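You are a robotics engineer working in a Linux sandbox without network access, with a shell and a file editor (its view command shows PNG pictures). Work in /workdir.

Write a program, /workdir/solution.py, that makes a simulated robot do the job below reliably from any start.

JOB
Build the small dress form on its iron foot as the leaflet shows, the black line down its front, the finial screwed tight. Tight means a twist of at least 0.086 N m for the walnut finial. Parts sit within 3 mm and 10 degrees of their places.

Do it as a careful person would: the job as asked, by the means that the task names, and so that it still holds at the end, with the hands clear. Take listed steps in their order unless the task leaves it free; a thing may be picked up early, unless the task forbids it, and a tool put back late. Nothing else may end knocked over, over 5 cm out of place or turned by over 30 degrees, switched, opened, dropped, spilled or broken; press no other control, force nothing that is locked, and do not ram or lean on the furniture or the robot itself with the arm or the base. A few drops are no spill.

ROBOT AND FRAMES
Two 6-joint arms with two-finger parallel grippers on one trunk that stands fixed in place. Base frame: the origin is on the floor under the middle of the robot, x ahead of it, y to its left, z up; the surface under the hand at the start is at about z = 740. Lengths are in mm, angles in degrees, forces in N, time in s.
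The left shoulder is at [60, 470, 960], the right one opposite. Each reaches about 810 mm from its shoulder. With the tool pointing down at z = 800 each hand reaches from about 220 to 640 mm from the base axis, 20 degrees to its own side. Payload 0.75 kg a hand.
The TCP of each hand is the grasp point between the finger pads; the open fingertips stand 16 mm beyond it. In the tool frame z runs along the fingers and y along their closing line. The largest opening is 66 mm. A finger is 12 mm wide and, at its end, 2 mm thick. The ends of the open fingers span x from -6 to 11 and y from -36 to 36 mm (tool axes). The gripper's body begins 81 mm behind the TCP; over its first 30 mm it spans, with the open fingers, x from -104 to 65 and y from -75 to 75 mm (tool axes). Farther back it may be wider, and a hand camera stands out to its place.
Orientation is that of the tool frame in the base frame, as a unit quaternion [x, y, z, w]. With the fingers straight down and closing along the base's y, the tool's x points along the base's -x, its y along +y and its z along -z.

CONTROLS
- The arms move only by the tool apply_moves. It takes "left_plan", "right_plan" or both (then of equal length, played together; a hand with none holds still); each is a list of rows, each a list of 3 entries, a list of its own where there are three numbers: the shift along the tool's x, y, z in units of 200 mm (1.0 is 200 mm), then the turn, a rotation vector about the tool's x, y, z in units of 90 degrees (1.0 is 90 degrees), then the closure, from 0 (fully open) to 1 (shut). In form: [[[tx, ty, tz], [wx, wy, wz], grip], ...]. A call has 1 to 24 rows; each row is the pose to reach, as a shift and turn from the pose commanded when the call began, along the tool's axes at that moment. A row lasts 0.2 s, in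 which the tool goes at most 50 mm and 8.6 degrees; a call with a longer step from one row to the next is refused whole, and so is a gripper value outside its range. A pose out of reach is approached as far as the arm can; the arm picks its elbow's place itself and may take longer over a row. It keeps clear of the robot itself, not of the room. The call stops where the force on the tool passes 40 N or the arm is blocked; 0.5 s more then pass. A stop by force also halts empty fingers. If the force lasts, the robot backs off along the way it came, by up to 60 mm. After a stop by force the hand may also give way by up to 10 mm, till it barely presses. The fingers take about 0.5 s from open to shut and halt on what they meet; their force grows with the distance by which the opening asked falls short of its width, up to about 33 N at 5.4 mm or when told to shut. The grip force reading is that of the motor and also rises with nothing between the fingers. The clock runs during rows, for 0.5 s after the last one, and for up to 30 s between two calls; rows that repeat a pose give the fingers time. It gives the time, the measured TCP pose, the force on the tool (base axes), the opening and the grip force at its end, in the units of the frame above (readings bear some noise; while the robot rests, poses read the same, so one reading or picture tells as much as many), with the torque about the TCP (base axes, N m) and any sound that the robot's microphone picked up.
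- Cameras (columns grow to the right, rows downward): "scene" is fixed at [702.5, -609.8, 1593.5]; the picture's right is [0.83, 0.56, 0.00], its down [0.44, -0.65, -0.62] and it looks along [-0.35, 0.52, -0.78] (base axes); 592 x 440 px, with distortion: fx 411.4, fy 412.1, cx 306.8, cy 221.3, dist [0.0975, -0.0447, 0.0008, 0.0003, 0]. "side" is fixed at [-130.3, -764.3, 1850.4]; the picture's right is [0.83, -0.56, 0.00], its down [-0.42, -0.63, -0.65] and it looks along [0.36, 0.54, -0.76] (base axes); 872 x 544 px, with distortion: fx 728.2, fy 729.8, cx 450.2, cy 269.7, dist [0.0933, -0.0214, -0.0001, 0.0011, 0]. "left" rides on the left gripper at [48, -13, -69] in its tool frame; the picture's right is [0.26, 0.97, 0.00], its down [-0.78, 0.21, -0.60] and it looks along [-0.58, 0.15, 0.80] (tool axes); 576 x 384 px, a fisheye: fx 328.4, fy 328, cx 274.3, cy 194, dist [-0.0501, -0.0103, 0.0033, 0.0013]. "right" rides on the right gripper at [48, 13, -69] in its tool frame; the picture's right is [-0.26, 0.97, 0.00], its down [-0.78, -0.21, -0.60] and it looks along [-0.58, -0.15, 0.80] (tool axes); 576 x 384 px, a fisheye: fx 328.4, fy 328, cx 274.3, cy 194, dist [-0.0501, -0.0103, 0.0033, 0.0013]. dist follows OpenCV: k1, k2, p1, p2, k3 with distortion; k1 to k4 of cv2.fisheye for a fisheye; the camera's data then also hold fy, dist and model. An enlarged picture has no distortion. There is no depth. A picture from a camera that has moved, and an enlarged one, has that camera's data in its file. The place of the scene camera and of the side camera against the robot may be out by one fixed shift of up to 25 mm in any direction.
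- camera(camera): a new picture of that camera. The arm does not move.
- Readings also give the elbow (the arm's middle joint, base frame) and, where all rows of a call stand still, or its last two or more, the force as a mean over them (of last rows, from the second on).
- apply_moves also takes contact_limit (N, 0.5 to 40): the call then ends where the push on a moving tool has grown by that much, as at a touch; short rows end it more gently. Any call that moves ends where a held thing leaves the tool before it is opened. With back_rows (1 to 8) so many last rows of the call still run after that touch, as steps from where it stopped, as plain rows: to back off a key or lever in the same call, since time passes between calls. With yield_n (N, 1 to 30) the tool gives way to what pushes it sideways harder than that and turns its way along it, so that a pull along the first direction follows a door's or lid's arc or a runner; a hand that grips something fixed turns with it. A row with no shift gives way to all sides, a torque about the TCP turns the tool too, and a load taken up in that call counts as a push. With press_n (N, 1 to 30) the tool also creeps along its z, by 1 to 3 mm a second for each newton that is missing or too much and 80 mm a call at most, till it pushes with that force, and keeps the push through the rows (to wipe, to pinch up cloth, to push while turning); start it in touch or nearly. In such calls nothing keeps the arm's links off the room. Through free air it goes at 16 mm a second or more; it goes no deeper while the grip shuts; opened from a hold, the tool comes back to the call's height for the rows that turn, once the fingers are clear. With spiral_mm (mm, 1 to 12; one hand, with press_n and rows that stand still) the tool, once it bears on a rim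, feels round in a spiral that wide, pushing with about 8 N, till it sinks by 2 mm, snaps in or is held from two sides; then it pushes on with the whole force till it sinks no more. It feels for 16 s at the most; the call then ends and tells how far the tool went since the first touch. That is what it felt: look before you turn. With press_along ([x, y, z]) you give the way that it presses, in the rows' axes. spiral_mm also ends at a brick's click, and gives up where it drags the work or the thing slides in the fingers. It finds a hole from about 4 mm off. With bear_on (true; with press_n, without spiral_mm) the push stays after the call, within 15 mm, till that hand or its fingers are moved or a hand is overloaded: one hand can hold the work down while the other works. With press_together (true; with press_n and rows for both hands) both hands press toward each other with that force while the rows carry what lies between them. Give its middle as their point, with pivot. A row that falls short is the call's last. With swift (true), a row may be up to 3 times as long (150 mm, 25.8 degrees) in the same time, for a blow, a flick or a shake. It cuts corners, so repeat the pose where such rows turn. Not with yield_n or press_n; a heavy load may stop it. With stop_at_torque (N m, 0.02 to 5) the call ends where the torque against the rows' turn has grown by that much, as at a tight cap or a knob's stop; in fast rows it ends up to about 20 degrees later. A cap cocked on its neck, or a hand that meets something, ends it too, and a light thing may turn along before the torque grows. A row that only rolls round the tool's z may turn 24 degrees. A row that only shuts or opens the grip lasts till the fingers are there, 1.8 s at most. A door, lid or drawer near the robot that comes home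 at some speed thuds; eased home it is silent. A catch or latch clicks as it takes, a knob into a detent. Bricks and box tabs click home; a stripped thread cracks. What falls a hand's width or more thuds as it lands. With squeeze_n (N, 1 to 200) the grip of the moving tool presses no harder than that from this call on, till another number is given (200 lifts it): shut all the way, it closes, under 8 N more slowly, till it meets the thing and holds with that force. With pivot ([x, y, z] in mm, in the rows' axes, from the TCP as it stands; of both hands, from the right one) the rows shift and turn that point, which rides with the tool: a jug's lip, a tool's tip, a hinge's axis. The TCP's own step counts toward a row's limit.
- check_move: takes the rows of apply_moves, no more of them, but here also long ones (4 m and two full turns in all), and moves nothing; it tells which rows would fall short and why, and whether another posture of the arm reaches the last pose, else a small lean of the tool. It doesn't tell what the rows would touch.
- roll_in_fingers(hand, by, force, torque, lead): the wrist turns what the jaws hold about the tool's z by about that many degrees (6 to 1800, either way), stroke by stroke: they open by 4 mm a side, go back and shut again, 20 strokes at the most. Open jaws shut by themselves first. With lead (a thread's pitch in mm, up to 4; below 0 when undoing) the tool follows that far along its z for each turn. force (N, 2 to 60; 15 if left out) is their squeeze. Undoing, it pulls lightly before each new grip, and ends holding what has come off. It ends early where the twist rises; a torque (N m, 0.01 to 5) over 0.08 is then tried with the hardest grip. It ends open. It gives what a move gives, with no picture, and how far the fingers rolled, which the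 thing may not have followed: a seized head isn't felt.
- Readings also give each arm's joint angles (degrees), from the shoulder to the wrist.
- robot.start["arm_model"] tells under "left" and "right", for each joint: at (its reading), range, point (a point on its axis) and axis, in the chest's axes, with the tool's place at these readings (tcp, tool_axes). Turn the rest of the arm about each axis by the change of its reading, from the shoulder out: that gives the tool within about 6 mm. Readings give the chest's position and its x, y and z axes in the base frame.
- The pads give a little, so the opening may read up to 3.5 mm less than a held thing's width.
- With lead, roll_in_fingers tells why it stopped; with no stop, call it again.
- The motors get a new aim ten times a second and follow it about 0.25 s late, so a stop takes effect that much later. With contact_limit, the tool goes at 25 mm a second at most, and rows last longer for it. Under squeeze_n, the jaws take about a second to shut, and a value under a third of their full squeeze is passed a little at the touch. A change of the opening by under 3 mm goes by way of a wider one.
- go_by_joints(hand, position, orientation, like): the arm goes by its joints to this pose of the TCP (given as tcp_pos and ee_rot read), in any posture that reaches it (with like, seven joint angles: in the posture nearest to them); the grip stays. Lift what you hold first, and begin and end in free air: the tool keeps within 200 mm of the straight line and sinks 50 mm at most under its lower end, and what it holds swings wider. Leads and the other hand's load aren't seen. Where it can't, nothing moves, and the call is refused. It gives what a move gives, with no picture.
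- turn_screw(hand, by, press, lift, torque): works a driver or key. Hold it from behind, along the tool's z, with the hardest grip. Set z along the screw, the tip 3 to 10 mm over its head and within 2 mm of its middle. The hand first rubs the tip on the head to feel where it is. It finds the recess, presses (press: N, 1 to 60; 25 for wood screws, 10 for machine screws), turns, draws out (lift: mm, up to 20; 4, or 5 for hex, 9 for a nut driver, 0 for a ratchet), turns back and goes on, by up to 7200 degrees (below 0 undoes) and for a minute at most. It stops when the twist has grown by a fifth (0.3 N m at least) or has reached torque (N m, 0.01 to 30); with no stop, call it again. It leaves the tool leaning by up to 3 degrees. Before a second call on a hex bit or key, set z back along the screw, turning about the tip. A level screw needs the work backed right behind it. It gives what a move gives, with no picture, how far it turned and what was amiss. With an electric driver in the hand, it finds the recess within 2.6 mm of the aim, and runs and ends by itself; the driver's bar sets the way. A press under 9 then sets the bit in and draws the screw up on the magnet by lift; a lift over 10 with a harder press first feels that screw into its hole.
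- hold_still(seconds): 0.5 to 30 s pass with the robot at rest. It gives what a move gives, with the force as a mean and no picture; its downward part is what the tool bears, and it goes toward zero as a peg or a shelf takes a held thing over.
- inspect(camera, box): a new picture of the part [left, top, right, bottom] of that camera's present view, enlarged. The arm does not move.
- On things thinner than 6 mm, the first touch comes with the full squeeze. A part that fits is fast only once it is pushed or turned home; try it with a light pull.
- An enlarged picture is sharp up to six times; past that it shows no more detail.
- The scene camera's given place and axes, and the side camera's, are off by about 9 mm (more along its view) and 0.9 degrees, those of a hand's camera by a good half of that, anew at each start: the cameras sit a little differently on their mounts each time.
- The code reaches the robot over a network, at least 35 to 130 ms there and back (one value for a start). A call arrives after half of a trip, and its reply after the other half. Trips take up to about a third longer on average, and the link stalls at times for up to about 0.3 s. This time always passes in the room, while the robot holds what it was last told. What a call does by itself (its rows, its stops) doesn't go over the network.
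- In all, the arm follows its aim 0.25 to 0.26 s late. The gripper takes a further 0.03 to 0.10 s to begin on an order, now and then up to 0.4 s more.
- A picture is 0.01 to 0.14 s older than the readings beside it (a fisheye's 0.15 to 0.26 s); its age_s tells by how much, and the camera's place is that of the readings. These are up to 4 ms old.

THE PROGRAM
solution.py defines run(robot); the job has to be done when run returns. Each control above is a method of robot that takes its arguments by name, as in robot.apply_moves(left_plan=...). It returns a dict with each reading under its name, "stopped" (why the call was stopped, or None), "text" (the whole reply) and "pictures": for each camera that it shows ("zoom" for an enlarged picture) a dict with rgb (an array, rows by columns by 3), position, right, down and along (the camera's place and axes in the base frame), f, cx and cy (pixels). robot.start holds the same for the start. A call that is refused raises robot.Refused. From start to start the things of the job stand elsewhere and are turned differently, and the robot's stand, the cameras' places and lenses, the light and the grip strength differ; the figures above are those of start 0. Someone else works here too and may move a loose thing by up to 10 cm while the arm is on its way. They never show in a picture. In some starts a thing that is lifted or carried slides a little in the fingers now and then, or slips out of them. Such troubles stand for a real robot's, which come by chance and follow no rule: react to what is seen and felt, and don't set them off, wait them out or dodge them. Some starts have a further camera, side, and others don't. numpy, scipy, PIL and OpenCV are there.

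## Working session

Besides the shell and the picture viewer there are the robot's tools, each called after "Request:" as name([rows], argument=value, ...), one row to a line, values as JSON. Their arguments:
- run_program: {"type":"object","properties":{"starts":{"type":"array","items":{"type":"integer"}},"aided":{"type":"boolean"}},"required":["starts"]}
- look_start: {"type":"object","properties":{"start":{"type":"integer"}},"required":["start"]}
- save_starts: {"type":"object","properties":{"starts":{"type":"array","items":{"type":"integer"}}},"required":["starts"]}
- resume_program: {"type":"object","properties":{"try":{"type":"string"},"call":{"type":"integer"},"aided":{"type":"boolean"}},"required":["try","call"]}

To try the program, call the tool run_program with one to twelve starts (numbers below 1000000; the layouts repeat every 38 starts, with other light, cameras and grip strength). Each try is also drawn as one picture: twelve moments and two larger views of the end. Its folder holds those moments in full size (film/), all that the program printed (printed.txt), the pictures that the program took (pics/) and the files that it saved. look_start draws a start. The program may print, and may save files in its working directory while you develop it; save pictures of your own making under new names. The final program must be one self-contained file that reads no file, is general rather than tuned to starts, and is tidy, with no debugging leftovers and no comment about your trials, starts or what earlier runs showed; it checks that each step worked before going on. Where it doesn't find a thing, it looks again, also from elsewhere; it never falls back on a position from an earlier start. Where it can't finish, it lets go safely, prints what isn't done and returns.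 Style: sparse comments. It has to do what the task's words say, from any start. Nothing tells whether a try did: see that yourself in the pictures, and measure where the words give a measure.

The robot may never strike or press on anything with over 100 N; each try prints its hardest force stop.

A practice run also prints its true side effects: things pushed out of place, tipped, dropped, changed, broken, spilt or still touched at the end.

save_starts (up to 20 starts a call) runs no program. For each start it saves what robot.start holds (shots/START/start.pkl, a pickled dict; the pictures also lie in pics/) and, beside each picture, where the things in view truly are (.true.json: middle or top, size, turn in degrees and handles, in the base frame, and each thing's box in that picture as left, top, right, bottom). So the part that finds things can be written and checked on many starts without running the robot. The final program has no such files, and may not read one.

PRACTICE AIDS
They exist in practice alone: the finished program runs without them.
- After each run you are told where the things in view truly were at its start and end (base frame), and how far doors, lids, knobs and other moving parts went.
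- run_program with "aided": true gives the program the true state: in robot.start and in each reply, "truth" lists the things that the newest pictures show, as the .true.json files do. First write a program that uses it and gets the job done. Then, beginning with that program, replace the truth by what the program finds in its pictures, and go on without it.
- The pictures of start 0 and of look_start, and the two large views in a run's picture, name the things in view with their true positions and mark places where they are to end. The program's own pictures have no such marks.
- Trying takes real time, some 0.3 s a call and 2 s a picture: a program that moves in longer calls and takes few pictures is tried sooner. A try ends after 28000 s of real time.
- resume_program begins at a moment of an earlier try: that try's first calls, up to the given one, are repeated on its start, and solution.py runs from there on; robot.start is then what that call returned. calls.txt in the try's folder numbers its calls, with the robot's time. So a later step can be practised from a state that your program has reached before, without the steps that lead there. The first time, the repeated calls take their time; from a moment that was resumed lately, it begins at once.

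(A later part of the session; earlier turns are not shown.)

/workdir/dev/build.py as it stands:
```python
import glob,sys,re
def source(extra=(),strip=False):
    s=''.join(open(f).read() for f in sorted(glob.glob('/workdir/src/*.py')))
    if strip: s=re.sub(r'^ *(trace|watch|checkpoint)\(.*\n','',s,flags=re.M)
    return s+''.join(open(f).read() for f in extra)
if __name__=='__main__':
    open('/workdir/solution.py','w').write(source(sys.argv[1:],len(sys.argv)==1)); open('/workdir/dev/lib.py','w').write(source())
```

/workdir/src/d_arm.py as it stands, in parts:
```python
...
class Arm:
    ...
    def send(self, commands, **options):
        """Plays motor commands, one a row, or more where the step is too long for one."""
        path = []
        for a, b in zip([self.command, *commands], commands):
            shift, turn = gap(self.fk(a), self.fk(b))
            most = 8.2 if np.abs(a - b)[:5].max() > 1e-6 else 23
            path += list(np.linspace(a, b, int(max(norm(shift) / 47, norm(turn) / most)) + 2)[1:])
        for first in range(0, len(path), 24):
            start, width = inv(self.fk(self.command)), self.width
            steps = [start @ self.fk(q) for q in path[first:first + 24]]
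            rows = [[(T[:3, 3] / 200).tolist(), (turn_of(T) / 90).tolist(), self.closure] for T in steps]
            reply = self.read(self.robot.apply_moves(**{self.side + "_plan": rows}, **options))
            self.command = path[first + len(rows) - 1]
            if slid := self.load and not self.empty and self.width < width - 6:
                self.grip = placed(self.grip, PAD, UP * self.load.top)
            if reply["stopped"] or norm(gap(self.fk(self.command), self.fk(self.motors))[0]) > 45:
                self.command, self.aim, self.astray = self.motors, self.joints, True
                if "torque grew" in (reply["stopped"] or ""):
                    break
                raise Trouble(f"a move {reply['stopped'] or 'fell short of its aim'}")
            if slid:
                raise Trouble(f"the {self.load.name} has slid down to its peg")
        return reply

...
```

```bash
cd /workdir && cat src/f_plan.py
```

```text
# ---------------------------------------------------------------- planning

STANDOFF = 60.0
LEANS = (0, 12, -12, 22, -22, 30, -30, 37, -37, 44, -44, 53, -53)
PAD_HEIGHTS = {"column": 44, "plate": 9.5, "hem": 14, "waist": 15, "rib": 18, "ring": 9.2, "finial": 15}
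STAND = (118, -122)  # How far the upper front edge of the robot's stand lies ahead of the shoulders and above them.


def block(x0, x1, y0, y1, z0, z1):
    sides = [np.linspace(a, b, math.ceil((b - a) / 24) + 1) for a, b in ((x0, x1), (y0, y1), (z0, z1))]
    return np.array([p for p in itertools.product(*sides) if any(v in (s[0], s[-1]) for v, s in zip(p, sides))])


# The rail, the camera, the bracket and the wrist.
HAND_POINTS = np.r_[block(-24, 24, -79, 79, -97, -71), block(24, 68, -26, 26, -90, -66),
                    block(-117, -35, -28, 28, -135, -90), block(-36, 36, -36, 36, -225, -100)]
FINGER_POINTS = np.concatenate([np.linspace(a, b, 6) for a, b in zip(FINGER.points, FINGER.points[4:])])
FOREARM_POINTS = block(-24, 24, -24, 24, 0, LINK)[::2]


def backed(T, distance):
    return T @ pose((0, 0, -distance))


class Grip:
    """A pose of the tool in a part's frame: pads at a point, closing line turned by yaw, fingers leaning about it."""

    def __init__(self, point, yaw, lean, width, cost=0.0, frame=np.eye(4)):
        self.pose = placed(frame @ hinge("z", yaw) @ hinge("y", 180 - lean), PAD, point)
        self.point, self.lean, self.width, self.cost = point, lean, width, cost + abs(lean) / 30
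        self.opening = min(OPENING, width + 24, 2.1 * width)

    @property
    def slant(self):
        return between(self.pose[:3, 2], -UP)


def grips_for(part, T):
    """The grips worth trying on a part that rests as in pose T."""
    body, tilt, upward = part.solids[0], tilt_of(T), bearing(T[2, :3])
    height, width = PAD_HEIGHTS.get(part.name, 12), np.ptp(body.corners[:, 1])
    if part.slab and 50 < tilt < 130:
        point = part.middle + heading(upward) * (max(part.solids[1].corners @ heading(upward)) + 9)
        return [Grip(point, yaw, lean, part.height, 2, hinge("z", upward) @ hinge("y", 90))
                for lean in LEANS for yaw in (90, -90)]
    if part.round and tilt < 60:
        return [Grip(UP * (height + abs(lean) / 20), upward + yaw, lean, width)
                for lean in LEANS for yaw in range(0, 360, 15)]
    if part.round:
        return [Grip(UP * share * part.height, upward + yaw, side * lean, width, abs(0.6 - share))
                for lean in (37, 44, 53, 66, 78, 90, 102, 114, 126, 134) for side in (1, -1)
                for yaw in (0, 15, -15, 180, 165, 195) for share in (0.6, 0.2)[:1 + (part.height > 40 and lean > 60)]]
    if tilt > 90:
        return [Grip((0, body.middle[1], 0.3 * part.height), yaw, wrap(180 + lean), width)
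                for lean in LEANS for yaw in (0, 180)]
    if part.name == "shoulder":  # Its sides taper: only its peg gives a hold.
        return peg_grips(part, 0)
    return peg_grips(part, 2) + [Grip((0, body.middle[1], height + abs(lean) / 30), yaw, lean, width)
                                 for lean in LEANS for yaw in (0, 180)]


def peg_grips(part, cost):
    """Across the peg's flats, a little askew, or from corner to corner."""
    a, b, c, d = part.solids[1].points[:4]
    holds = [(UP * part.height, skew, d[1] - a[1] + abs(skew) / 4, abs(skew) / 8) for skew in (0, 20, -20)]
    holds += [((p + q) / 2, bearing(q - p) + 90, norm(q - p), 3) for p, q in ((c, d), (a, c), (b, d))]
    return [Grip(point + UP * (7.3 + abs(lean) / 25), yaw + turn, lean, width, cost + worse)
            for point, yaw, width, worse in holds for turn in (0, 180) for lean in LEANS]


def set_down_attitudes(part, grip, start, upright):
    """How to hold a part as it is let go: as it lay at the start, upright, or leaning so that it falls upright."""
    if not upright:
        poses = [placed(start, part.middle, (0, 0, 0))]
    elif grip.slant < 60:
        poses = [spin(0)]
    else:
        poses = [pose(turn=unit(np.cross(UP, grip.pose[:3, 2])) * (grip.slant - lean)) for lean in (58, 50)]
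    points = np.r_[part.corners, finger_ends(grip.pose, grip.width)]
    return [raised(T, -apply(T, points)[:, 2].min()) for T in poses]


class Planner:
    def __init__(self, bench):
        self.bench = bench
        self.builder = self.site = self.dock = None
        self.berth = 30

    def body(self, arm, q, width, load=None):
        tool = arm.fk(q)
        forearm = hinge("z", q[0], arm.shoulder) @ hinge("y", q[1]) @ hinge("y", q[2], (CRANK, 0, LINK))
        finger = FINGER_POINTS + [0, width / 2, 0]
        hand = np.r_[finger, finger * [1, -1, 1], HAND_POINTS]
        if load:
            hand = np.r_[hand, apply(inv(arm.grip), load.corners[::2])]
        return np.r_[apply(tool, hand), apply(forearm, FOREARM_POINTS)]

    def clearance(self, points, things, berth=8):
        """The least distance from the parts, the leaflet, the robot's own stand and, less strictly, the ground."""
        bench = self.bench
        if bench.leaflet.pose is None:
            return np.minimum(points[:, 2] - bench.table - 120, 730 - points[:, 0]).min()
        least = (points[:, 2] - bench.table - BOARD[2] * (bench.on_board(points) > -1)).min() + 3
        least = min(least, (points[:, [0, 2]] - bench.arms[0].shoulder[[0, 2]] - STAND).max(1).min())
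        x, y, z = apply(inv(bench.leaflet.pose), points).T
        back, half, top = LEAFLET
        least = min(least, np.maximum.reduce([0.87 * (z * back / top - x), np.abs(y) - half, z - top]).min() - 8)
        for part, T in things:
            near = points[norm(points - apply(T, part.middle)) < part.radius + 40]
            if len(near):
                stacked = T[2, 3] > bench.table + 25
                least = min(least, part.distance(apply(inv(T), near)).min() - berth * stacked)
        return least

    def room(self, arm, postures):
        """The clearance of an arm, as it is now loaded, from everything, the other arm included."""
        points = np.concatenate([self.body(arm, q, arm.width if arm.load else OPENING, arm.load) for q in postures])
        other = self.other(arm)
        balls = apply(other.tool, [(0, 0, -25), (-25, 0, -105), (0, 0, -195)])
        apart = (norm(points[:, None] - balls) - [70, 100, 60]).min()
        return min(apart, self.clearance(points, self.bench.standing(arm.load)))

    def other(self, arm):
        return next(a for a in self.bench.arms if a is not arm)

    def route(self, arm, goal):
        """Postures that lead to the goal through free air."""
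        start = arm.aim

        def lifted(q, z):
            T = arm.fk(q)
            if z <= T[2, 3]:
                return q
            inward = -heading(q[0])
            return next((p for d in range(0, 200, 15)
                         if (p := arm.solve(moved(T, UP * (z - T[2, 3]) + inward * d), 3)) is not None), q)

        def free(stations, margin):
            for a, b in zip(stations, stations[1:]):
                n = int(np.max(np.abs(b - a) / [2, 2, 3, 6, 6, 10])) + 3
                sweep = np.linspace(a, b, n)[1:-1]
                needed = min([margin] + [self.room(arm, [q]) - 2 for q in (a, b) if q is start or q is goal])
                ends = [self.room(arm, [q]) for q in (a, b) if q is not start and q is not goal]
                if min([self.room(arm, sweep), *ends]) < needed or n > 9 and self.room(arm, sweep[3:-3]) < margin:
                    return False
            return True

        top = max(arm.fk(q)[2, 3] for q in (start, goal))
        heights = sorted([top] + [self.bench.table + z for z in (0, 110, 160, 230, 300, 370, 430)])
        ways = [[lifted(start, z), lifted(goal, z)] for z in heights]
        detours = [[a, np.r_[a[0], PARK[1:]], np.r_[b[0], PARK[1:5], b[5]], b] for a, b in ways[::2]]
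        ways += [[lifted(start, z), via, lifted(via, arm.fk(goal)[2, 3]), lifted(goal, z)]
                 for z in self.bench.table + np.array([75, 110, 160]) for via in self.waypoints(arm, goal, z)]
        detours += [[lifted(start, z), lifted(via, z), via] for z in heights[-3::2]
                    for via in self.waypoints(arm, goal, arm.fk(goal)[2, 3])]
        if arm.load:
            ways.sort(key=lambda way: self.exposure(arm, [start, *way, goal]))
        ways += detours
        for margin in (22, 10, 2):
            for way in ways:
                stations = [start] + [q for q in way if q is not start and q is not goal] + [goal]
                if free(stations, margin):
                    return stations[1:]
        raise Trouble(f"the {arm.side} arm finds no free way")

    def waypoints(self, arm, goal, z):
        """Postures like the goal, at a height over places of the board that are not far out of the way."""
        start, end, places = arm.tool[:3, 3], arm.fk(goal), self.board_grid(70, 60)
        detour = across(places, start) + across(places, end[:3, 3]) - across(start, end[:3, 3])
        poses = [placed(spin(bearing(place - arm.shoulder) - goal[0]) @ end, (0, 0, 0), (*place[:2], z))
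                 for place in places[detour < 220]]
        return [q for T in poses if (q := arm.solve(T, 5)) is not None]

    def exposure(self, arm, stations):
        """How much harm a slip along the way could do: more from high up, near the table's edge and over parts."""
        poses = [arm.fk(q) for a, b in zip(stations, stations[1:]) for q in np.linspace(a, b, 6)]
        rows = np.array([max(norm(shift) / 40, norm(turn) / 7) for shift, turn in map(gap, poses, poses[1:])])
        points = np.array(poses)[:, :3, 3]
        points = (points[1:] + points[:-1]) / 2
        height = np.maximum(points[:, 2] - self.bench.table - 30, 0)
        harm = 0.05 + height / 700 + np.exp(-np.maximum(self.bench.from_brink(points), 0) / (20 + 0.3 * height))
        for part, _ in self.bench.standing(arm.load):
            harm += 0.15 * (across(points, part.centre) < part.half.mean() + arm.load.half.mean() + 10)
        return rows @ harm

    def gaze(self, arm, point, distance, roll=None, slants=range(0, 90, 10), aside=40):
        """A posture whose camera sees a point `aside` degrees off the fingers, at one of the slants from plumb."""
        outward = bearing(point - arm.shoulder)
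        options = []
        for s, a, r in itertools.product(slants, range(-90, 91, 30), range(-160, 180, 20)):
            sight = hinge("z", outward + a, point) @ hinge("y", 180 - s) @ hinge("z", r, (0, 0, -distance))
            q = arm.solve(placed(sight @ hinge("y", aside), arm.camera.mount[:3, 3], sight[:3, 3]), 8)
            if q is not None:
                turn = np.abs(q - arm.aim).max() / 2 if roll is None else abs(wrap(r - roll))
                options.append((abs(s - slants[0]) * 3 + abs(a) / 2 + turn, q))
        return next((q for _, q in sorted(options, key=lambda o: o[0]) if self.room(arm, [q]) > 25), None)

    def display(self, arm):
        """A posture that holds the load upright over the board, beside the form and toward the other arm."""
        apart = self.other(arm).shoulder[1] - self.site[1, 3]
        for more, ahead, height in itertools.product((0, -30, 40), (0, -40, -80), (220, 320)):
            point = self.site[:3, 3] + [ahead, math.copysign(max(abs(apart) - 680, 150) + more, apart), height]
            T = placed(spin(bearing(point - arm.shoulder) - arm.aim[0]) @ levelled(arm.tool, -UP), PAD, point)
            if (q := arm.solve(T, 5)) is not None and self.room(arm, [q]) > 25:
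                return q
        return None

    def reaches(self, arm, T, grip, things):
        """The posture for a grip on a part at pose T, if there is room for it. May narrow the grip's opening."""
        tool = T @ grip.pose
        q = arm.solve(tool, 9) if tool[2, 2] < -0.5 else None
        if q is None or (above := arm.solve(backed(tool, STANDOFF), 4)) is None:
            return None
        if self.clearance(self.body(arm, above, OPENING), things, self.berth) > 8:
            for opening in (grip.opening, min(grip.opening, grip.width + 8)):
                if self.clearance(self.body(arm, q, opening), things, self.berth) > 2.9:
                    grip.opening = opening
                    return q
        return None

    def pickups(self, arm, part, T, things, most=np.inf):
        """The grips by which an arm can take a part at pose T, the best first."""
        options = []
        for grip in grips_for(part, T):
            if grip.cost <= most and (q := arm.solve(T @ grip.pose, 9)) is not None:
                askew = abs(T[2, :3] @ grip.pose[:3, 1])
                options.append((grip.cost + askew + (abs(q[5] - arm.aim[5]) + abs(q[5]) + abs(q[3])) / 400, grip))
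        return (grip for _, grip in sorted(options, key=lambda o: o[0])
                if self.reaches(arm, T, grip, things) is not None)

    def stack(self, part):
        """The form on its site as it will stand before that part goes on, and the part's seat."""
        kit, T = self.bench.kit, self.site
        below = []
        for lower in kit[:kit.index(part)]:
            below.append((lower, T))
            T = raised(T, lower.height)
        return below, T

    def later(self, part):
        """The things that will stand about when it is that part's turn."""
        kit = self.bench.kit
        return self.stack(part)[0] + self.bench.standing(*kit[:kit.index(part) + 1])

    def mounting_grip(self, part, T):
        """A straight grip by which the builder can both take the part from pose T and seat it."""
        seat = self.stack(part)[1]
        options = []
        for grip in itertools.islice(self.pickups(self.builder, part, T, self.later(part), 0), 6):
            if (q := self.builder.solve(seat @ grip.pose, 6)) is not None:
                options.append((abs(q[5] - self.builder.ik(T @ grip.pose)[5]) + 10 * len(options), grip))
        return min(options, key=lambda o: o[0])[1] if options else None

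    def off_lane(self, points, site):
        """Distance from the line along which the foot slides to a site."""
        start = self.bench.kit[0].pose[:2, 3]
        way, offsets = site[:2] - start, points[..., :2] - start
        return norm(offsets - way * np.clip(offsets @ way / (way @ way + 1e-6), 0, 1)[..., None])

    def board_grid(self, margin, spacing=20):
        x, y = BOARD[:2] - margin
        return apply(self.bench.board.pose, [(a, b, 0) for a in np.linspace(-x, x, int(2 * x / spacing) + 1)
                                             for b in np.linspace(-y, y, int(2 * y / spacing) + 1)])

    def choose_site(self):
        """The arm that builds, a place for the foot over which it can hold its hand upright, and a dock nearby
        where the other arm can leave parts for it."""
        foot = self.bench.kit[0]
        loose = [part for part, T in self.bench.standing(foot) if across(T[:3, 3], foot.centre) > 10]
        places = np.array([part.centre for part in loose]).reshape(-1, 3)
        sizes = np.array([part.half.max() for part in loose])
        docks, options = self.board_grid(25), []
        for arm in self.bench.arms:
            fetched = (across(places, arm.shoulder) > 590).sum()
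            cost = (np.maximum(across(docks, self.other(arm).shoulder) - 580, 0) / 50
                    + np.maximum(across(docks, arm.shoulder) - 570, 0)
                    + np.maximum(130 - self.bench.from_brink(docks), 0) / 35
                    + (across(docks[:, None], places) < 50 + sizes).sum(1))
            for site in [foot.pose[:3, 3], *self.board_grid(72)]:
                if 330 < across(site, arm.shoulder) < 460:
                    docking = cost + np.maximum(175 - across(docks, site), 0) / 15
                    blocking = (self.off_lane(places, site) < 68 + sizes) | (across(places, site) < 125)
                    total = (across(site, foot.centre) / 100 + 1.5 * blocking.sum() + fetched
                             + max(180 - self.bench.from_brink(site), 0) / 50)
                    options.append((total + docking.min() * (fetched > 0), arm, site, docks[docking.argmin()]))
        if not options:
            raise Trouble("neither arm can work over the board")
        _, self.builder, site, self.dock = min(options, key=lambda o: o[0])
        self.site = placed(foot.pose, (0, 0, 0), site)

    def foot_astray(self):
        return across(self.bench.kit[0].centre, self.site[:3, 3]) > 15

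    def haul(self, grip):
        """Postures that draw the foot to its site, the hand righting itself on the way."""
        foot = self.bench.kit[0]
        start, way = foot.pose @ grip.pose, (self.site - foot.pose)[:3, 3] * [1, 1, 0]
        way += unit(way) * 10
        return [self.builder.ik(placed(start @ hinge("y", max(grip.lean - 12, 0) * s), PAD,
                                       apply(start, PAD) + way * s - 2 * UP))
                for s in np.linspace(0, 1, int(norm(way) / 14) + 5)]

    def hauling_grip(self):
        foot = self.bench.kit[0]
        outward = bearing(foot.centre + self.site[:3, 3] - 2 * self.builder.shoulder) - yaw_of(foot.pose)
        for lean in range(12, 54, 3):
            grip = Grip(UP * 25, outward, lean, 27)
            if self.reaches(self.builder, foot.pose, grip, []) is not None:
                return grip
        raise Trouble("the foot is out of reach")

    def lane(self):
        """Points that the foot and the hand will sweep through."""
        foot, grip = self.bench.kit[0], self.hauling_grip()
        rims = [apply(foot.pose, oval(z, 64, n=24)) + (self.site - foot.pose)[:3, 3] * s
                for s in np.linspace(0.1, 1, 15) for z in (2, 20)]
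        return np.concatenate(rims + [self.body(self.builder, q, grip.opening) for q in self.haul(grip)[::2]])

    def in_the_way(self):
        """A part that lies in the foot's lane, or could not be reached once the form stands."""
        lane = self.lane() if self.foot_astray() else None
        for part, T in self.bench.standing(self.bench.kit[0]):
            if lane is not None and part.distance(apply(inv(T), lane)).min() < 6:
                return part
            if not self.within_reach(part, self.later(part)) and self.within_reach(part, self.bench.standing(part)):
                return part
        return None

    def within_reach(self, part, things):
        return any(any(self.pickups(arm, part, part.pose, things)) for arm in self.bench.arms)

    def relocation(self, part, for_later):
        """An arm, a grip and a pose on the board from which the builder can mount the part, or None.
        A part on its side may first have to be laid so that the builder can stand it up."""
        things = self.bench.standing(part)
        lying, steepest = tilt_of(part.pose) > 60, 130 if part.slab else 60
        for most, upright in [(1.9, True), (np.inf, True)] + [(np.inf, False)] * lying:
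            for arm in (self.builder, self.other(self.builder)):
                grips = (grip for grip in self.pickups(arm, part, part.pose, things, most)
                         if grip.slant < steepest or not upright)
                grips = list(itertools.islice(grips, 150))
                for grip, T in self.settings(arm, part, grips[::1 + len(grips) // 45], part.pose, for_later, upright):
                    if (self.mounting_grip(part, self.stood(T)) if upright else
                            any(g.slant < steepest for g in self.pickups(self.builder, part, T, things))):
                        return arm, grip, T
        return None

    def stood(self, T):
        return raised(levelled(T), self.bench.board.pose[2, 3] - T[2, 3])

    def settings(self, arm, part, grips, start, for_later=False, upright=True):
        """Grips and free poses on the board in which an arm can set down a part taken at `start`, the best first."""
        things = self.bench.standing(part)
        lane = self.lane() if self.foot_astray() else np.zeros((1, 3))
        others = np.concatenate([lane[lane[:, 2] < self.bench.table + 90], *(apply(T, p.corners) for p, T in things)])
        places = self.board_grid(22)
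        space = np.min([across(places, other.centre) - other.half.mean() for other, _ in things], 0)
        space = np.minimum(space, self.off_lane(places, self.site[:3, 3]) - 64)
        if for_later:
            space = np.minimum(space, across(places, self.dock) - 50)
        space -= part.half.mean()
        apart, reach = across(places, self.site[:3, 3]), across(places, self.builder.shoulder)
        cost = np.maximum(50 - space, 0) * 4 + np.maximum(180 - apart, 0) * 3 + np.maximum(reach - 550, 0)
        cost += np.maximum((40 if upright else 80) - self.bench.on_board(places), 0) * 2
        cost += np.maximum(130 - self.bench.from_brink(places), 0) * 3
        cost += across(places, start[:3, 3] if arm is self.builder else arm.shoulder)
        usable = (space > 8) & (reach > 250) & (reach < 578) & (across(places, arm.shoulder) < 740) & bool(grips)
        holds = [(grip, arm.ik(start @ grip.pose), spin(-bearing((A @ grip.pose)[:3, :3] @ [0.05, 0, 1])) @ A)
                 for grip in grips for A in set_down_attitudes(part, grip, start, upright)]
        for place in places[usable][np.argsort(cost[usable])][:80]:
            options = []
            for (grip, taken, attitude), yaw in itertools.product(holds, range(0, 360, 30)):
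                T = hinge("z", bearing(place - arm.shoulder) + yaw, place) @ attitude
                if (q := arm.solve(T @ grip.pose, 9)) is not None:
                    options.append((grip.cost + np.abs(q - taken).max() / 150 + abs(taken[5]) / 400, grip, T))
            for _, grip, T in sorted(options, key=lambda o: o[0])[:12]:
                if part.distance(apply(inv(T), others)).min() > 9 and self.reaches(arm, T, grip, things) is not None:
                    yield grip, T
```

```bash
cd /workdir && cat src/c_vision.py
```

```text
# ---------------------------------------------------------------- pictures

# Ranges of hue, saturation and value.
PAINTS = {"red": (-8, 12, .45, 1, 110, 255), "orange": (19, 34, .55, 1, 150, 255),
          "yellow": (44, 64, .45, 1, 140, 255), "green": (90, 125, .35, 1, 60, 255),
          "teal": (155, 185, .35, 1, 80, 255), "blue": (218, 248, .3, 1, 70, 255),
          "purple": (280, 330, .3, 1, 60, 255), "linen": (25, 65, .15, .52, 130, 255),
          "walnut": (12, 30, .3, .75, 35, 200), "brass": (30, 56, .4, 1, 60, 255),
          "iron": (-60, 42, 0, .3, 25, 130), "silver": (-180, 180, 0, .33, 70, 255),
          "white": (-180, 180, 0, .2, 170, 255)}


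def contrast(change):
    """Size of a change of log colour, in which hue counts for more than brightness."""
    r, g, b = change[..., 0], change[..., 1], change[..., 2]
    return np.sqrt(np.maximum(2 * (r * r + g * g + b * b) - 5 / 9 * (r + g + b) ** 2, 0))


class Pinhole:
    def __init__(self, camera_pose, f, centre, size):
        self.pose, self.f, self.centre, self.size = camera_pose, f, np.array(centre), np.array(size)

    @property
    def eye(self):
        return self.pose[:3, 3]

    def pixel(self, points):
        seen = (points - self.eye) @ self.pose[:3, :3]
        return seen[..., :2] / np.maximum(seen[..., 2:], 2) * self.f + self.centre

    def ray(self, pixel):
        xy = (np.asarray(pixel, float) - self.centre) / self.f
        return np.concatenate([xy, np.ones_like(xy[..., :1])], -1) @ self.pose[:3, :3].T

    def shows(self, points, margin=3):
        pixels = self.pixel(points)
        return ((pixels > margin) & (pixels < self.size - 1 - margin)).all(-1)

    def grain(self, point):
        """Millimetres per pixel at a point."""
        return max((point - self.eye) @ self.pose[:3, 2], 20) / self.f

    def outline(self, part, T, count):
        """About `count` points on the edges that a part at pose T shows, their pixels and their normals there."""
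        eye = apply(inv(T), self.eye)
        edges = [solid.points[solid.edges_from(eye)] for solid in part.solids]
        owner = np.repeat(np.arange(len(edges)), [len(e) for e in edges])
        ends = np.concatenate(edges)
        seen = self.pixel(apply(T, ends))
        run = np.r_[0, np.cumsum(norm(seen[:, 1] - seen[:, 0]) + 1e-9)]
        at = (np.arange(count) + 0.5) * run[-1] / count
        i = np.searchsorted(run, at) - 1
        ways = ends[i, 1] - ends[i, 0]
        points = ends[i, 0] + ways * ((at - run[i]) / (run[i + 1] - run[i]))[:, None]
        keep = unhidden(part, eye, points, owner[i])
        points, ways = apply(T, points[keep]), unit(ways[keep]) @ T[:3, :3].T
        pixels = self.pixel(points)
        return points, pixels, unit(self.pixel(points + 0.05 * ways) - pixels)[:, ::-1] * [1, -1]

    def patches(self, part, T):
        """For each paint of a part, points that ought to show it."""
        owner = np.repeat(np.arange(len(part.solids)), [len(solid.probes) for solid in part.solids])
        probes = np.concatenate([solid.probes for solid in part.solids])
        keep = unhidden(part, apply(inv(T), self.eye), probes, owner)
        return [(solid.paint, apply(T, probes[keep & (owner == k)])) for k, solid in enumerate(part.solids)
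                if solid.paint and keep[owner == k].any()]


def unhidden(part, eye, points, owner):
    keep = np.ones(len(points), bool)
    for k, solid in enumerate(part.solids):
        if not solid.flat:
            test = keep & (owner != k)
            keep[test] = ~solid.hides(eye, points[test], -0.5)
    return keep


class View(Pinhole):
    """An enlarged picture. Blockers, each (solid, pose, margin), are what stands in its way."""

    def __init__(self, picture, camera, shaded=False):
        super().__init__(None, picture["f"], (picture["cx"], picture["cy"]), picture["rgb"].shape[1::-1])
        self.tone = cv2.GaussianBlur(np.log(picture["rgb"].astype(np.float32) + 40), (0, 0), 0.9)
        self.camera, self.shaded = camera, shaded
        self.motors, self.width = (camera.arm.motors, camera.arm.width) if camera.arm else (None, None)
        self.refresh()

    def refresh(self):
        arm = self.camera.arm
        self.pose = self.camera.pose(self.motors)
        self.blockers = [(FINGER, T, 1.5) for T in finger_poses(arm.fk(self.motors + arm.offset), self.width)] \
            if arm else []

    def clear(self, points, blockers=()):
        keep = self.shows(points)
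        for solid, T, margin in [*self.blockers, *blockers]:
            into = inv(T)
            keep[keep] = ~solid.hides(apply(into, self.eye), apply(into, points[keep]), margin)
        return keep

    def sample(self, pixels, image=None):
        return cv2.remap(self.tone if image is None else image, pixels.astype(np.float32), None, cv2.INTER_LINEAR,
                         borderMode=cv2.BORDER_REPLICATE)

    def find_edges(self, pixels, normals, reach):
        """For each pixel, the offset along its normal to the likeliest edge, and that edge's strength (0 to 1)."""
        steps = np.arange(-int(reach) - 2, int(reach) + 3, dtype=float)
        across = normals[:, None, ::-1] * [1, -1]
        lanes = [self.sample(pixels[:, None] + normals[:, None] * steps[:, None] + k * across) for k in (-2, 0, 2)]
        mean = sum(lanes) / 3
        slope = contrast(mean[:, 2:] - mean[:, :-2]) / 2
        skew = contrast(lanes[2] - lanes[0])[:, 2:-2] / 4
        before, here, after = slope[:, :-2], slope[:, 1:-1], slope[:, 2:]
        clean = np.maximum(here - 1.2 * skew - 0.004, 0)
        strength = clean / (clean + 0.025) * ((here >= before) & (here > after))
        offset = steps[2:-2] + np.clip(0.5 * (after - before) / np.maximum(2 * here - before - after, 1e-6), -1, 1)
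        best = (strength * np.exp(-(offset / reach) ** 2)).argmax(1)
        rows = np.arange(len(best))
        return offset[rows, best], strength[rows, best]


def likeness(tone, paint, shaded):
    """How well colours match a paint, from 0 to 1. Overexposed ones may be paler, those under the hand darker."""
    h0, h1, s0, s1, v0, v1 = PAINTS[paint]
    h, s, v = cv2.split(cv2.cvtColor(np.maximum(np.exp(tone) - 40, 1), cv2.COLOR_RGB2HSV))
    off_hue = np.maximum(np.abs(wrap(h - (h0 + h1) / 2)) - (h1 - h0) / 2, 0) * np.minimum(s / 0.2, 1)
    s0, v0 = s0 - 0.02 * (v - 240).clip(0, 12), v0 * (0.4 if shaded else 1)
    return np.exp(-(off_hue / 6) ** 2 - ((s - s.clip(s0, s1)) / 0.12) ** 2 - (np.log(v / v.clip(v0, v1)) / 0.3) ** 2)


class Chart(Pinhole):
    """A view redrawn coarsely, square to the x-y plane of `frame`, to try many places of a part at once."""

    def __init__(self, view, frame, radius, grain, blockers=(), faint=0.04):
        eye, size = apply(inv(frame), view.eye), int(2 * radius / grain)
        super().__init__(frame @ pose(eye, (180, 0, 0)), eye[2] / grain,
                         size / 2 + eye[:2] * [1, -1] / grain, (size, size))
        grid = self.eye + eye[2] * self.ray(np.dstack(np.meshgrid(np.arange(size), np.arange(size))))
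        blur = 0.4 * grain / view.grain(frame[:3, 3])
        self.tone = view.sample(view.pixel(grid), cv2.GaussianBlur(view.tone, (0, 0), blur))
        known = view.shows(grid).astype(np.uint8)
        for solid, T, _ in [*view.blockers, *blockers]:
            corners = self.pixel(apply(T, solid.corners)).clip(-1e5, 1e5)
            cv2.fillConvexPoly(known, cv2.convexHull(corners.astype(np.int32)), 0)
        self.known = cv2.erode(known, np.ones((5, 5))) > 0
        gx, gy = cv2.Sobel(self.tone, -1, 1, 0) / 8, cv2.Sobel(self.tone, -1, 0, 1) / 8
        slopes = [contrast(gx * math.cos(a) + gy * math.sin(a)) for a in np.arange(8) * math.pi / 8]
        self.step, self.shaded, self.edges, self.paints = grain, view.shaded, [], {}
        for k in range(8):
            clean = np.maximum(slopes[k] - 1.2 * slopes[k - 4], 0)
            clean /= clean + faint
            clean = (cv2.dilate(clean, np.ones((3, 3))) + clean) / 2
            self.edges.append(cv2.GaussianBlur(np.where(self.known, clean, np.float32(0.2)), (0, 0), 0.7))

    def slide(self, part, T, radius):
        """The best score, and its pose, among the shifts of pose T within the plane."""
        grain = self.grain(apply(T, part.middle))
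        n = math.ceil(radius / grain)

        def mean(images, pixels):
            corners = np.clip(np.round(pixels).astype(int) - n, 0, self.size - 2 * n - 1).tolist()
            return sum(im[y:y + 2 * n + 1, x:x + 2 * n + 1] for im, (x, y) in zip(images, corners)) / len(corners)

        _, pixels, normals = self.outline(part, T, 80)
        facing = np.round(np.arctan2(normals[:, 1], normals[:, 0]) / math.pi * 8).astype(int) % 8
        score = mean([self.edges[k] for k in facing], pixels)
        for paint, points in self.patches(part, T):
            score = score * (0.4 + 0.6 * mean(itertools.repeat(self.paint(paint)), self.pixel(points)))
        y, x = np.unravel_index(score.argmax(), score.shape)
        return float(score[y, x]), moved(T, self.pose[:3, :2] @ [x - n, y - n] * grain)

    def paint(self, name):
        if name not in self.paints:
            self.paints[name] = np.where(self.known, likeness(self.tone, name, self.shaded), np.float32(0.2))
        return self.paints[name]

    def hints(self, part, radius):
        """Where all the paints of a part show within that distance."""
        grain, found = self.step, True
        for solid in part.solids[:2]:
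            if solid.paint:
                k = max(2, int(0.5 * np.ptp(solid.corners, axis=0)[:2].min() / grain))
                solid_there = (cv2.blur(self.paint(solid.paint), (k, k)) > 0.5).astype(np.uint8)
                found = found & (cv2.dilate(solid_there, np.ones((int(2 * radius / grain),) * 2)) > 0)
        return found


class Fit:
    """A part's pose, fitted to the edges of a view from a guess whose doubt (mm, degrees; base axes) is given."""

    def __init__(self, view, part, guess, doubt, blockers=(), reach=3.0):
        prior = np.diag(1 / np.square(doubt, dtype=float))
        self.grain = grain = view.grain(apply(guess, part.middle))
        self.pose, self.quality, self.share, self.afloat = guess, 0.0, 0.0, 0.0
        count = int(np.clip(4 * part.radius / grain, 100, 320))
        for reach in np.geomspace(np.clip(reach / grain, 4, 30), 2.5, 6):
            points, pixels, normals = view.outline(part, self.pose, count)
            keep = view.clear(points, blockers)
            if keep.sum() < 20:
                return
            points, pixels, normals = points[keep], pixels[keep], normals[keep]
            miss, strength = view.find_edges(pixels, normals, reach)
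            seen = apply(inv(view.pose), points)
            pull = np.c_[normals, -(normals * seen[:, :2]).sum(1) / seen[:, 2]] * view.f / seen[:, 2:]
            pull = pull @ view.pose[:3, :3].T
            rates = np.c_[pull, np.radians(np.cross(points - self.pose[:3, 3], pull))]
            back, hold, step = np.concatenate(gap(self.pose, guess)), prior * (reach / 2.5) ** 2, np.zeros(6)
            for width in (reach, reach / 2, reach / 3):
                weight = strength / (1 + ((miss - rates @ step) / width) ** 2) ** 2 / (1 + (0.25 / grain) ** 2)
                step = np.linalg.solve((rates.T * weight) @ rates + hold, rates.T @ (weight * miss) + hold @ back)
            self.pose = moved(self.pose, step[:3], step[3:])
        close = np.exp(-((miss - rates @ step) / max(1.2, 0.35 / grain)) ** 2)
        self.share = keep.mean()
        self.quality = (close * np.minimum(strength / 0.4, 1)).mean() * min(1.0, 0.6 + 0.6 * self.share)
        for paint, points in view.patches(part, self.pose):
            points = points[view.clear(points, blockers)]
            match = likeness(view.sample(view.pixel(points)[None]), paint, view.shaded).mean() if len(points) else 0.3
            self.quality *= min(1.0, 0.5 + 1.2 * match)


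class Camera:
    def __init__(self, robot, name, arm=None):
        self.robot, self.name, self.arm = robot, name, arm
        self.lens = lens = robot.start["pictures"][name]
        u, _, v = np.linalg.svd(np.c_[lens["right"], lens["down"], lens["along"]])
        self.mount = pose(lens["position"])
        self.mount[:3, :3] = u @ v
        if arm:
            self.mount = inv(arm.tool) @ self.mount
        self.error, self.doubt = np.zeros(6), [4.0] * 3 + [0.4] * 3

    def pose(self, motors):
        carrier = self.arm.fk(motors + self.arm.offset) if self.arm else np.eye(4)
        return carrier @ pose(self.error[:3], self.error[3:]) @ self.mount

    def take(self, centre, radius):
        """A view of a ball of space, or None where the camera does not see it."""
        lens, size = self.lens, self.lens["rgb"].shape[1::-1]
        centre = apply(inv(self.pose(self.arm and self.arm.motors)), centre)
        rim = apply(levelled(pose(centre), unit(centre)), oval(0, radius, n=16))
        angle = np.minimum(np.arctan2(norm(rim[:, :2]), rim[:, 2]), 0.75)
        out = angle if self.arm else np.tan(angle)
        out = out * (1 + lens["dist"][0] * out ** 2 + lens["dist"][1] * out ** 4)
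        pixels = (unit(rim[:, :2]) * out[:, None] * lens["f"] + [lens["cx"], lens["cy"]]).clip(0, size)
        if centre[2] <= 0 or np.ptp(pixels, axis=0).min() < 20:
            return None
        box = np.r_[pixels.min(0), pixels.max(0)].round().astype(int).tolist()
        return View(self.robot.inspect(camera=self.name, box=box)["pictures"]["zoom"], self, norm(centre) < 220)
```

```bash
cd /workdir && cat src/e_bench.py
```

```text
# ---------------------------------------------------------------- what is where

FOUND, SURE = 0.52, 0.68
JOINT_DOUBT = [1, 0.7, 0.7, 2.5, 2, 5]


class Bench:
    """The known places of things, and the sightings from which the arms and their cameras are calibrated."""

    def __init__(self, arms):
        self.arms = arms
        self.kit, self.board, self.leaflet = make_kit(), make_board(), make_leaflet()
        self.table = 740.0
        self.trails, self.old_trails = {}, []

    def standing(self, *without):
        return [(part, part.pose) for part in self.kit if part.pose is not None and part not in without]

    def missing(self):
        return [part for part in self.kit if part.pose is None]

    def blockers(self, view, centre, radius, *without):
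        """The known parts that may hide a ball of space."""
        ray = centre - view.eye
        return [(part.solids[0], T, 1.0) for part, T in self.standing(*without)
                if (part.centre - view.eye) @ ray > 0 and view.eye[2] > T[2, 3] + part.top
                and norm(np.cross(part.centre - view.eye, unit(ray))) < radius + part.radius]

    def on_board(self, points):
        """How far inside the board's edge points lie."""
        return (BOARD[:2] - np.abs(apply(inv(self.board.pose), points)[..., :2])).min(-1)

    def from_brink(self, points):
        """How far points lie from the table's near edge, which is just past the board's."""
        return apply(inv(self.board.pose), points)[..., 0] + BOARD[0] + 25

    def rested(self, view, part, fit):
        """A fitted pose, moved along the line of sight until it rests on the board or on the table."""
        T = fit.pose
        centre = apply(T, part.middle)
        inside = self.on_board(centre) if self.board.pose is not None else 20
        if tilt_of(T) < (12 if inside > 8 else 4):
            T = placed(levelled(T), part.middle, centre)
            inside += 8
        level = self.table + BOARD[2] * (inside > 2)
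        ray = unit(centre - view.eye)
        fit.afloat = (level - apply(T, part.corners)[:, 2].min()) / ray[2]
        doubt = depth_doubt(view, part, fit)
        if abs(fit.afloat) > 4 * doubt + 1:
            return fit.pose
        return moved(T, ray * fit.afloat / (1 + (1.3 / doubt) ** 2))

    def note(self, view, part, fit):
        """Takes a fit as the place of a loose part."""
        T = self.rested(view, part, fit)
        if part.pose is None or norm(gap(part.pose, T)[0]) > 8:
            self.forget(part)
        part.pose = T
        self.log(view, part, fit)

    def log(self, view, part, fit):
        if view.camera.arm:
            seen = apply(inv(view.pose), apply(fit.pose, part.middle))
            self.trails.setdefault(part, []).append((view.camera, view.motors, seen, depth_doubt(view, part, fit)))

    def forget(self, part):
        if part in self.trails:
            self.old_trails.append((self.trails.pop(part), self.known_height(part)))
        part.pose = None

    def known_height(self, part):
        flat = part.pose is not None and tilt_of(part.pose) < 1 and part.pose[2, 3] < self.table + 22
        if flat and (self.board.pose is None or self.on_board(part.centre) > 8):
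            return BOARD[2] + part.middle[2]
        return None

    def calibrate(self):
        """Joint offsets, camera mounts and table height that make all sightings of each thing agree."""
        knobs = [(arm, values, i) for arm in self.arms for values in (arm.offset, arm.camera.error) for i in range(6)]
        prior = 1 / np.square(sum((JOINT_DOUBT + arm.camera.doubt for arm in self.arms), []) + [3.0])
        trails = self.old_trails + [(trail, self.known_height(part)) for part, trail in self.trails.items()]
        for tolerance in (40, 15, 6, 3, 2.5):
            errors = np.array([values[i] for _, values, i in knobs] + [self.table - 740])
            H = np.diag(prior / (1 + prior * errors ** 2 / 4))
            g, cache = -H @ errors, {}
            for trail, height in trails:
                terms = []
                for camera, motors, seen, depth in trail:
                    if id(motors) not in cache:
                        cache[id(motors)] = camera_rates(camera, motors, knobs)
                    C, rates = cache[id(motors)]
                    ray = C[:3, :3] @ unit(seen)
                    spread = np.eye(3) * (0.3 + 0.0015 * norm(seen)) ** 2 + np.outer(ray, ray) * depth ** 2
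                    terms.append((apply(C, seen), (rates @ np.r_[seen, 1]).T, np.linalg.inv(spread)))
                if height:
                    rates = np.zeros((3, len(prior)))
                    rates[2, -1] = 1
                    terms.append((UP * (self.table + height), rates, np.diag([0, 0, 4.0])))
                places, rates, weights = map(np.array, zip(*terms))
                W = weights
                for _ in range(4):
                    miss = places - np.linalg.solve(W.sum(0), np.einsum("nij,nj->i", W, places))
                    off = np.einsum("ni,nij,nj->n", miss, weights, miss)
                    used, W = W, weights / (1 + off / tolerance ** 2)[:, None, None]
                rates = rates - np.linalg.solve(used.sum(0), (used @ rates).sum(0))
                H += np.einsum("nia,nib->ab", rates, used @ rates)
                g -= np.einsum("ni,nia->a", miss, used @ rates)
            step = np.linalg.solve(H, g)
            for (_, values, i), change in zip(knobs, step):
                values[i] += change
            self.table += step[-1]
        for arm in self.arms:
            arm.aim = arm.joints

    def spot(self, view, part, guesses, radius, doubt=(6, 6, 6, 5, 5, 10), blockers=(), needed=FOUND):
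        """The best fit of a part within a distance of guesses that share their middle, or None."""
        if view is None:
            return None
        centre = apply(guesses[0], part.middle)
        sight = unit(view.eye - centre)
        normal = UP if sight[2] > 0.5 else sight
        extent = radius + 1.1 * part.radius / (sight @ normal) + 4
        blockers = [*blockers, *self.blockers(view, centre, extent, part)]
        grain = max(1.4 * view.grain(centre), extent / 90, part.radius / 45)
        chart = Chart(view, levelled(pose(centre), normal), extent, grain)
        slides = [chart.slide(part, T, radius) for T in guesses]
        fit = best([best_fit(view, chart, part, slides, doubt, blockers),
                    Fit(view, part, guesses[0], doubt, blockers, 2)])
        shifts = [sight * nearer for nearer in (0, 3, -3, 7, -7)] + [*chart.pose[:3, :2].T, *-chart.pose[:3, :2].T]
        for _ in range(2):
            if view.shaded and doubt[2] > 1 and 0.2 < fit.quality < 0.8:
                fit = best([fit] + [Fit(view, part, moved(fit.pose, shift), doubt, blockers, 1.5) for shift in shifts])
        return fit if fit.quality > needed else None

    def scan(self, view, parts, beyond=60, tumbled=False):
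        """Searches a whole view, up to a distance beyond the board, for loose parts: a list of (part, fit)."""
        level = self.table + BOARD[2]
        cell = np.clip(0.11 * (view.eye[2] - level), 20, 50)
        cells = np.array([(x, y, level) for x in np.arange(200 + cell, 850, 2 * cell)
                          for y in np.arange(-900, 900, 2 * cell)])
        cells = cells[view.clear(cells[:, None] + rectangle(14, -cell, cell, -cell, cell) * [0.6, 0.6, 1]).any(1)]
        cells = cells[self.in_range(cells, beyond, cell)]
        if not len(cells) or not parts:
            return []
        centre, radius = (cells.min(0) + cells.max(0)) / 2 + UP * 14, np.ptp(cells, axis=0).max() / 2 + cell + 75
        sheet = [] if self.leaflet.pose is None else [(self.leaflet.solids[0], self.leaflet.pose, 5.0)]
        chart = Chart(view, pose(centre), radius, max(1.3, radius / 250), sheet + self.blockers(view, centre, radius))
        columns, rows = chart.pixel(cells + UP * 14).astype(int).T
        found = []
        for part in parts:
            attitudes = part.attitudes(tumbled)
            hinted = cells[chart.hints(part, cell + 0.4 * part.radius)[rows, columns]]
            scores = [max(chart.slide(part, moved(T, c), cell + 2)[0] for T in attitudes[::2]) for c in hinted]
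            for k in np.argsort(scores)[::-1][:3]:
                if scores[k] > max(0.15, 0.7 * max(scores)):
                    slides = [chart.slide(part, moved(T, hinted[k]), cell + 2) for T in attitudes]
                    blockers = sheet + self.blockers(view, hinted[k], 2 * cell + part.radius)
                    fit = best_fit(view, chart, part, slides, (15, 15, 15, 5, 5, 10), blockers)
                    if fit.quality > FOUND + 0.08 * part.round and fit.share > 0.6:
                        found.append((part, fit))
        return [(part, fit) for part, fit in found if self.in_range(fit.pose[:3, 3], beyond)]

    def in_range(self, points, beyond, slack=0):
        if self.board.pose is None:
            return points[..., 0] < 700 + slack
        return (self.on_board(points) > -beyond - slack) & (self.from_brink(points) > -15 - slack)

    def adopt(self, sightings, slack=3):
        """Gives the parts that have no place yet those free places that, taken together, suit them best."""
        scores, spots, poses = np.zeros((len(self.kit), len(sightings))), [], {}
        for view, part, fit in sightings:
            T = self.rested(view, part, fit)
            centre = apply(T, part.middle)
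            score = fit.quality / (1 + (fit.afloat / (depth_doubt(view, part, fit) + slack) / 3) ** 4)
            taken = any(other.distance(apply(inv(U), [[*centre[:2], other.centre[2]]]))[0] < 5
                        for other, U in self.standing() if abs(other.centre[2] - centre[2]) < 40
                        and (other.name != "foot" or part.last_seen is None or across(other.centre, centre) < 22))
            refuted = part.missed_at is not None and across(part.missed_at, centre) < 12
            if part.pose is None and score > FOUND - 0.04 and not taken and not refuted:
                spots.append(centre)
                key = self.kit.index(part), int(np.argmax(across(np.array(spots), centre) < 20 + slack))
                score += 0.3 * (part.radius > 33)
                if score > scores[key]:
                    scores[key], poses[key] = score, T
        for key in zip(*linear_sum_assignment(scores, maximize=True)):
            if key in poses:
                self.kit[key[0]].pose = poses[key]

    def gather(self, views, wanted, slack):
        sightings = []
        for view in views:
            hits = self.scan(view, wanted)
            sightings += [(view, *hit) for hit in hits]
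            self.adopt([(view, part, fit) for part, fit in hits if part.radius > 33 and fit.quality > 0.75], slack)
            wanted = [part for part in wanted if part.pose is None]
        self.adopt(sightings, slack)

    def find_fingertips(self, camera, views):
        """Corrects a hand camera's mount by where it sees its own fingers."""
        tips, mount, needed = make_fingertips(), camera.mount, SURE
        for view in views:
            view.pose, view.blockers = mount, []
            guesses = [pose(unit(view.eye) * nearer) for nearer in sorted(range(-24, 25, 3), key=abs)]
            fit = self.spot(view, tips, guesses, 18, [10] * 3 + [0.4] * 3)
            if fit and fit.quality > needed:
                camera.mount, camera.doubt[:3], needed = inv(fit.pose) @ mount, [0.4] * 3, fit.quality
        trace("tips", needed * 100, *gap(mount, camera.mount))
        for view in views:
            view.refresh()

    def digest(self, views):
        """Finds the kit and the board in overlapping views from both hands, and calibrates on them."""
        for arm in self.arms:
            self.find_fingertips(arm.camera, [view for view in views if view.camera is arm.camera])
        self.gather(views, [part for part in self.kit if part.radius > 33], 15)
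        self.review(views, 55)
        self.find_board(views)
        self.gather(views, self.missing(), 3)
        self.review(views, 8)

    def review(self, views, radius):
        self.trails, best = {}, {}
        for view in views:
            for part, T in self.standing():
                fit = view.clear(part.centre[None])[0] and self.spot(view, part, [T], radius, (15, 15, 15, 4, 4, 10))
                if fit and fit.share > 0.6:
                    self.log(view, part, fit)
                    if part not in best or fit.quality > best[part][1].quality:
                        best[part] = view, fit, inv(view.pose) @ fit.pose
        self.calibrate()
        for view in views:
            view.refresh()
        for part, (view, fit, seen) in best.items():
            fit.pose = view.pose @ seen
            part.pose = self.rested(view, part, fit)

    def find_board(self, views):
        places = np.array([part.centre for part, _ in self.standing()])
        frame = pose((*(places.min(0) + places.max(0))[:2] / 2, self.table + BOARD[2]))
        total, count = 0, 0
        for view in views:
            chart = Chart(view, frame, 680, 3.5, faint=0.02)
            total, count = total + np.array(chart.edges) * chart.known, count + chart.known
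        chart.edges = (total + 0.05) / (count + 0.25)
        self.board.pose = max((chart.slide(self.board, frame @ spin(yaw), 220) for yaw in np.arange(-20, 20, 0.7)),
                              key=lambda slide: slide[0])[1]
        for doubt in (3, 0.2):
            for view in views:
                fit = Fit(view, self.board, self.board.pose, [doubt, doubt, 1e-3, 1e-4, 1e-4, doubt / 5], reach=5)
                if fit.quality > 0.3:
                    self.board.pose = fit.pose

    def find_leaflet(self, cameras):
        """Trues the fixed cameras on the board. Unseen, the leaflet is taken to stand right at the board's edge."""
        board, leaflet, needed = self.board, self.leaflet, FOUND
        leaflet.pose = board.pose @ pose((BOARD[0] + 30, 0, -BOARD[2]))
        for camera in cameras:
            view = camera.take(board.centre + UP * 60, 520)
            fit = self.spot(view, board, [board.pose], 40, (20, 20, 20, 1, 1, 1.5))
            if fit:
                camera.mount = board.pose @ inv(fit.pose) @ camera.mount
                view.refresh()
                guess = board.pose @ pose((BOARD[0] + 80, 0, -BOARD[2]))
                chart = Chart(view, pose(apply(guess, leaflet.middle)), 750, 5, faint=0.03)
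                slides = [chart.slide(leaflet, guess @ pose((0, y, 0), (0, 0, yaw)), 45)
                          for y in (-135, -45, 45, 135) for yaw in range(-20, 21, 2)]
                for _, T in sorted(slides, key=lambda slide: -slide[0])[:5]:
                    fit = Fit(view, leaflet, T, (30, 30, 2, 0.3, 2, 3), reach=12)
                    if fit.quality > needed:
                        leaflet.pose, needed = levelled(fit.pose), fit.quality


def depth_doubt(view, part, fit):
    return 0.4 + norm(fit.pose[:3, 3] - view.eye) * (0.1 + 0.3 * fit.grain) / part.radius


def camera_rates(camera, motors, knobs):
    """A hand camera's pose, and how it changes with each calibrated value."""
    C = camera.pose(motors)
    rates = np.zeros((len(knobs) + 1, 3, 4))
    for k, (arm, values, i) in enumerate(knobs):
        if arm is camera.arm:
            values[i] += 0.01
            rates[k] = (camera.pose(motors) - C)[:3] / 0.01
            values[i] -= 0.01
    return C, rates


def best(fits):
    return max(fits, key=lambda fit: fit.quality)


def best_fit(view, chart, part, slides, doubt, blockers):
    """Fits the best few distinct slides, and, if none convinces, the best one leaning each way."""
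    starts = []
    for _, T in sorted(slides, key=lambda slide: -slide[0]):
        if len(starts) < 3 and all(norm(gap(T, other)[1]) > 40 for other in starts):
            starts.append(T)
    reach = max(2.5, 2 * chart.step)
    fit = best(Fit(view, part, T, doubt, blockers, reach) for T in starts)
    if 0.2 < fit.quality < SURE and doubt[3] > 2 and part.name != "finial":
        centre = apply(fit.pose, part.middle)
        leans = [placed(moved(T, 0, heading(way) * lean), part.middle, centre)
                 for T in starts[:2] for way in range(0, 360, 45) for lean in (16, 36)]
        leans = sorted((chart.slide(part, T, 8) for T in leans), key=lambda slide: -slide[0])[:3]
        fit = best([fit] + [Fit(view, part, T, doubt, blockers, reach) for _, T in leans])
    return fit
```

```bash
cd /workdir && sed -i 's/has slid down to its peg/has slid in the fingers/' src/d_arm.py && python3 dev/build.py && wc -l solution.py && awk 'length>120' solution.py | wc -l && python3 -m py_compile solution.py && (python3 -m pyflakes solution.py || true) && grep -n "trace\|watch(\|checkpoint\|_looked\|open(\"\|imwrite\|pickle" solution.py; grep -n "#" solution.py; cat dev/mock.sh
```

```text
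1980 solution.py
0
61:    c = (np.trace(R) - 1) / 2
16:# ---------------------------------------------------------------- poses (mm, degrees)
112:# ---------------------------------------------------------------- shapes
184:# ---------------------------------------------------------------- the kit
189:# The torso every 6 mm, its shoulders every 3 mm: half width, depth to the front, depth to the back, bust.
310:# ---------------------------------------------------------------- pictures
312:# Ranges of hue, saturation and value.
560:# ---------------------------------------------------------------- arms
736:# ---------------------------------------------------------------- what is where
1044:# ---------------------------------------------------------------- planning
1049:STAND = (118, -122)  # How far the upper front edge of the robot's stand lies ahead of the shoulders and above them.
1057:# The rail, the camera, the bracket and the wrist.
1099:    if part.name == "shoulder":  # Its sides taper: only its peg gives a hold.
1424:# ---------------------------------------------------------------- the job
1455:    # ------------------------------------------------------------ looking
1532:        tilt = 0.1 if arm.load.name == "finial" else 3  # It is too like a ball to show a tilt.
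1539:    # ------------------------------------------------------------ handling
1652:    # ------------------------------------------------------------ joining
1820:    # ------------------------------------------------------------ screwing
1871:        beyond_play = min(expected + more + 1.1 * KEY_PLAY, 0)  # By this much the foot itself has turned.
1904:    # ------------------------------------------------------------ the whole
#!/bin/bash
# usage: mock.sh first last [flags]
a=$1; b=$2; shift 2; m=$(( (a+b)/2 ))
timeout 550 python3 /workdir/dev/t_mock.py "$@" $(seq $a $m) > /tmp/a.txt 2>&1 &
timeout 550 python3 /workdir/dev/t_mock.py "$@" $(seq $((m+1)) $b) > /tmp/b.txt 2>&1; wait
cat /tmp/a.txt /tmp/b.txt | cut -c1-260
python3.13: No module named pyflakes
```

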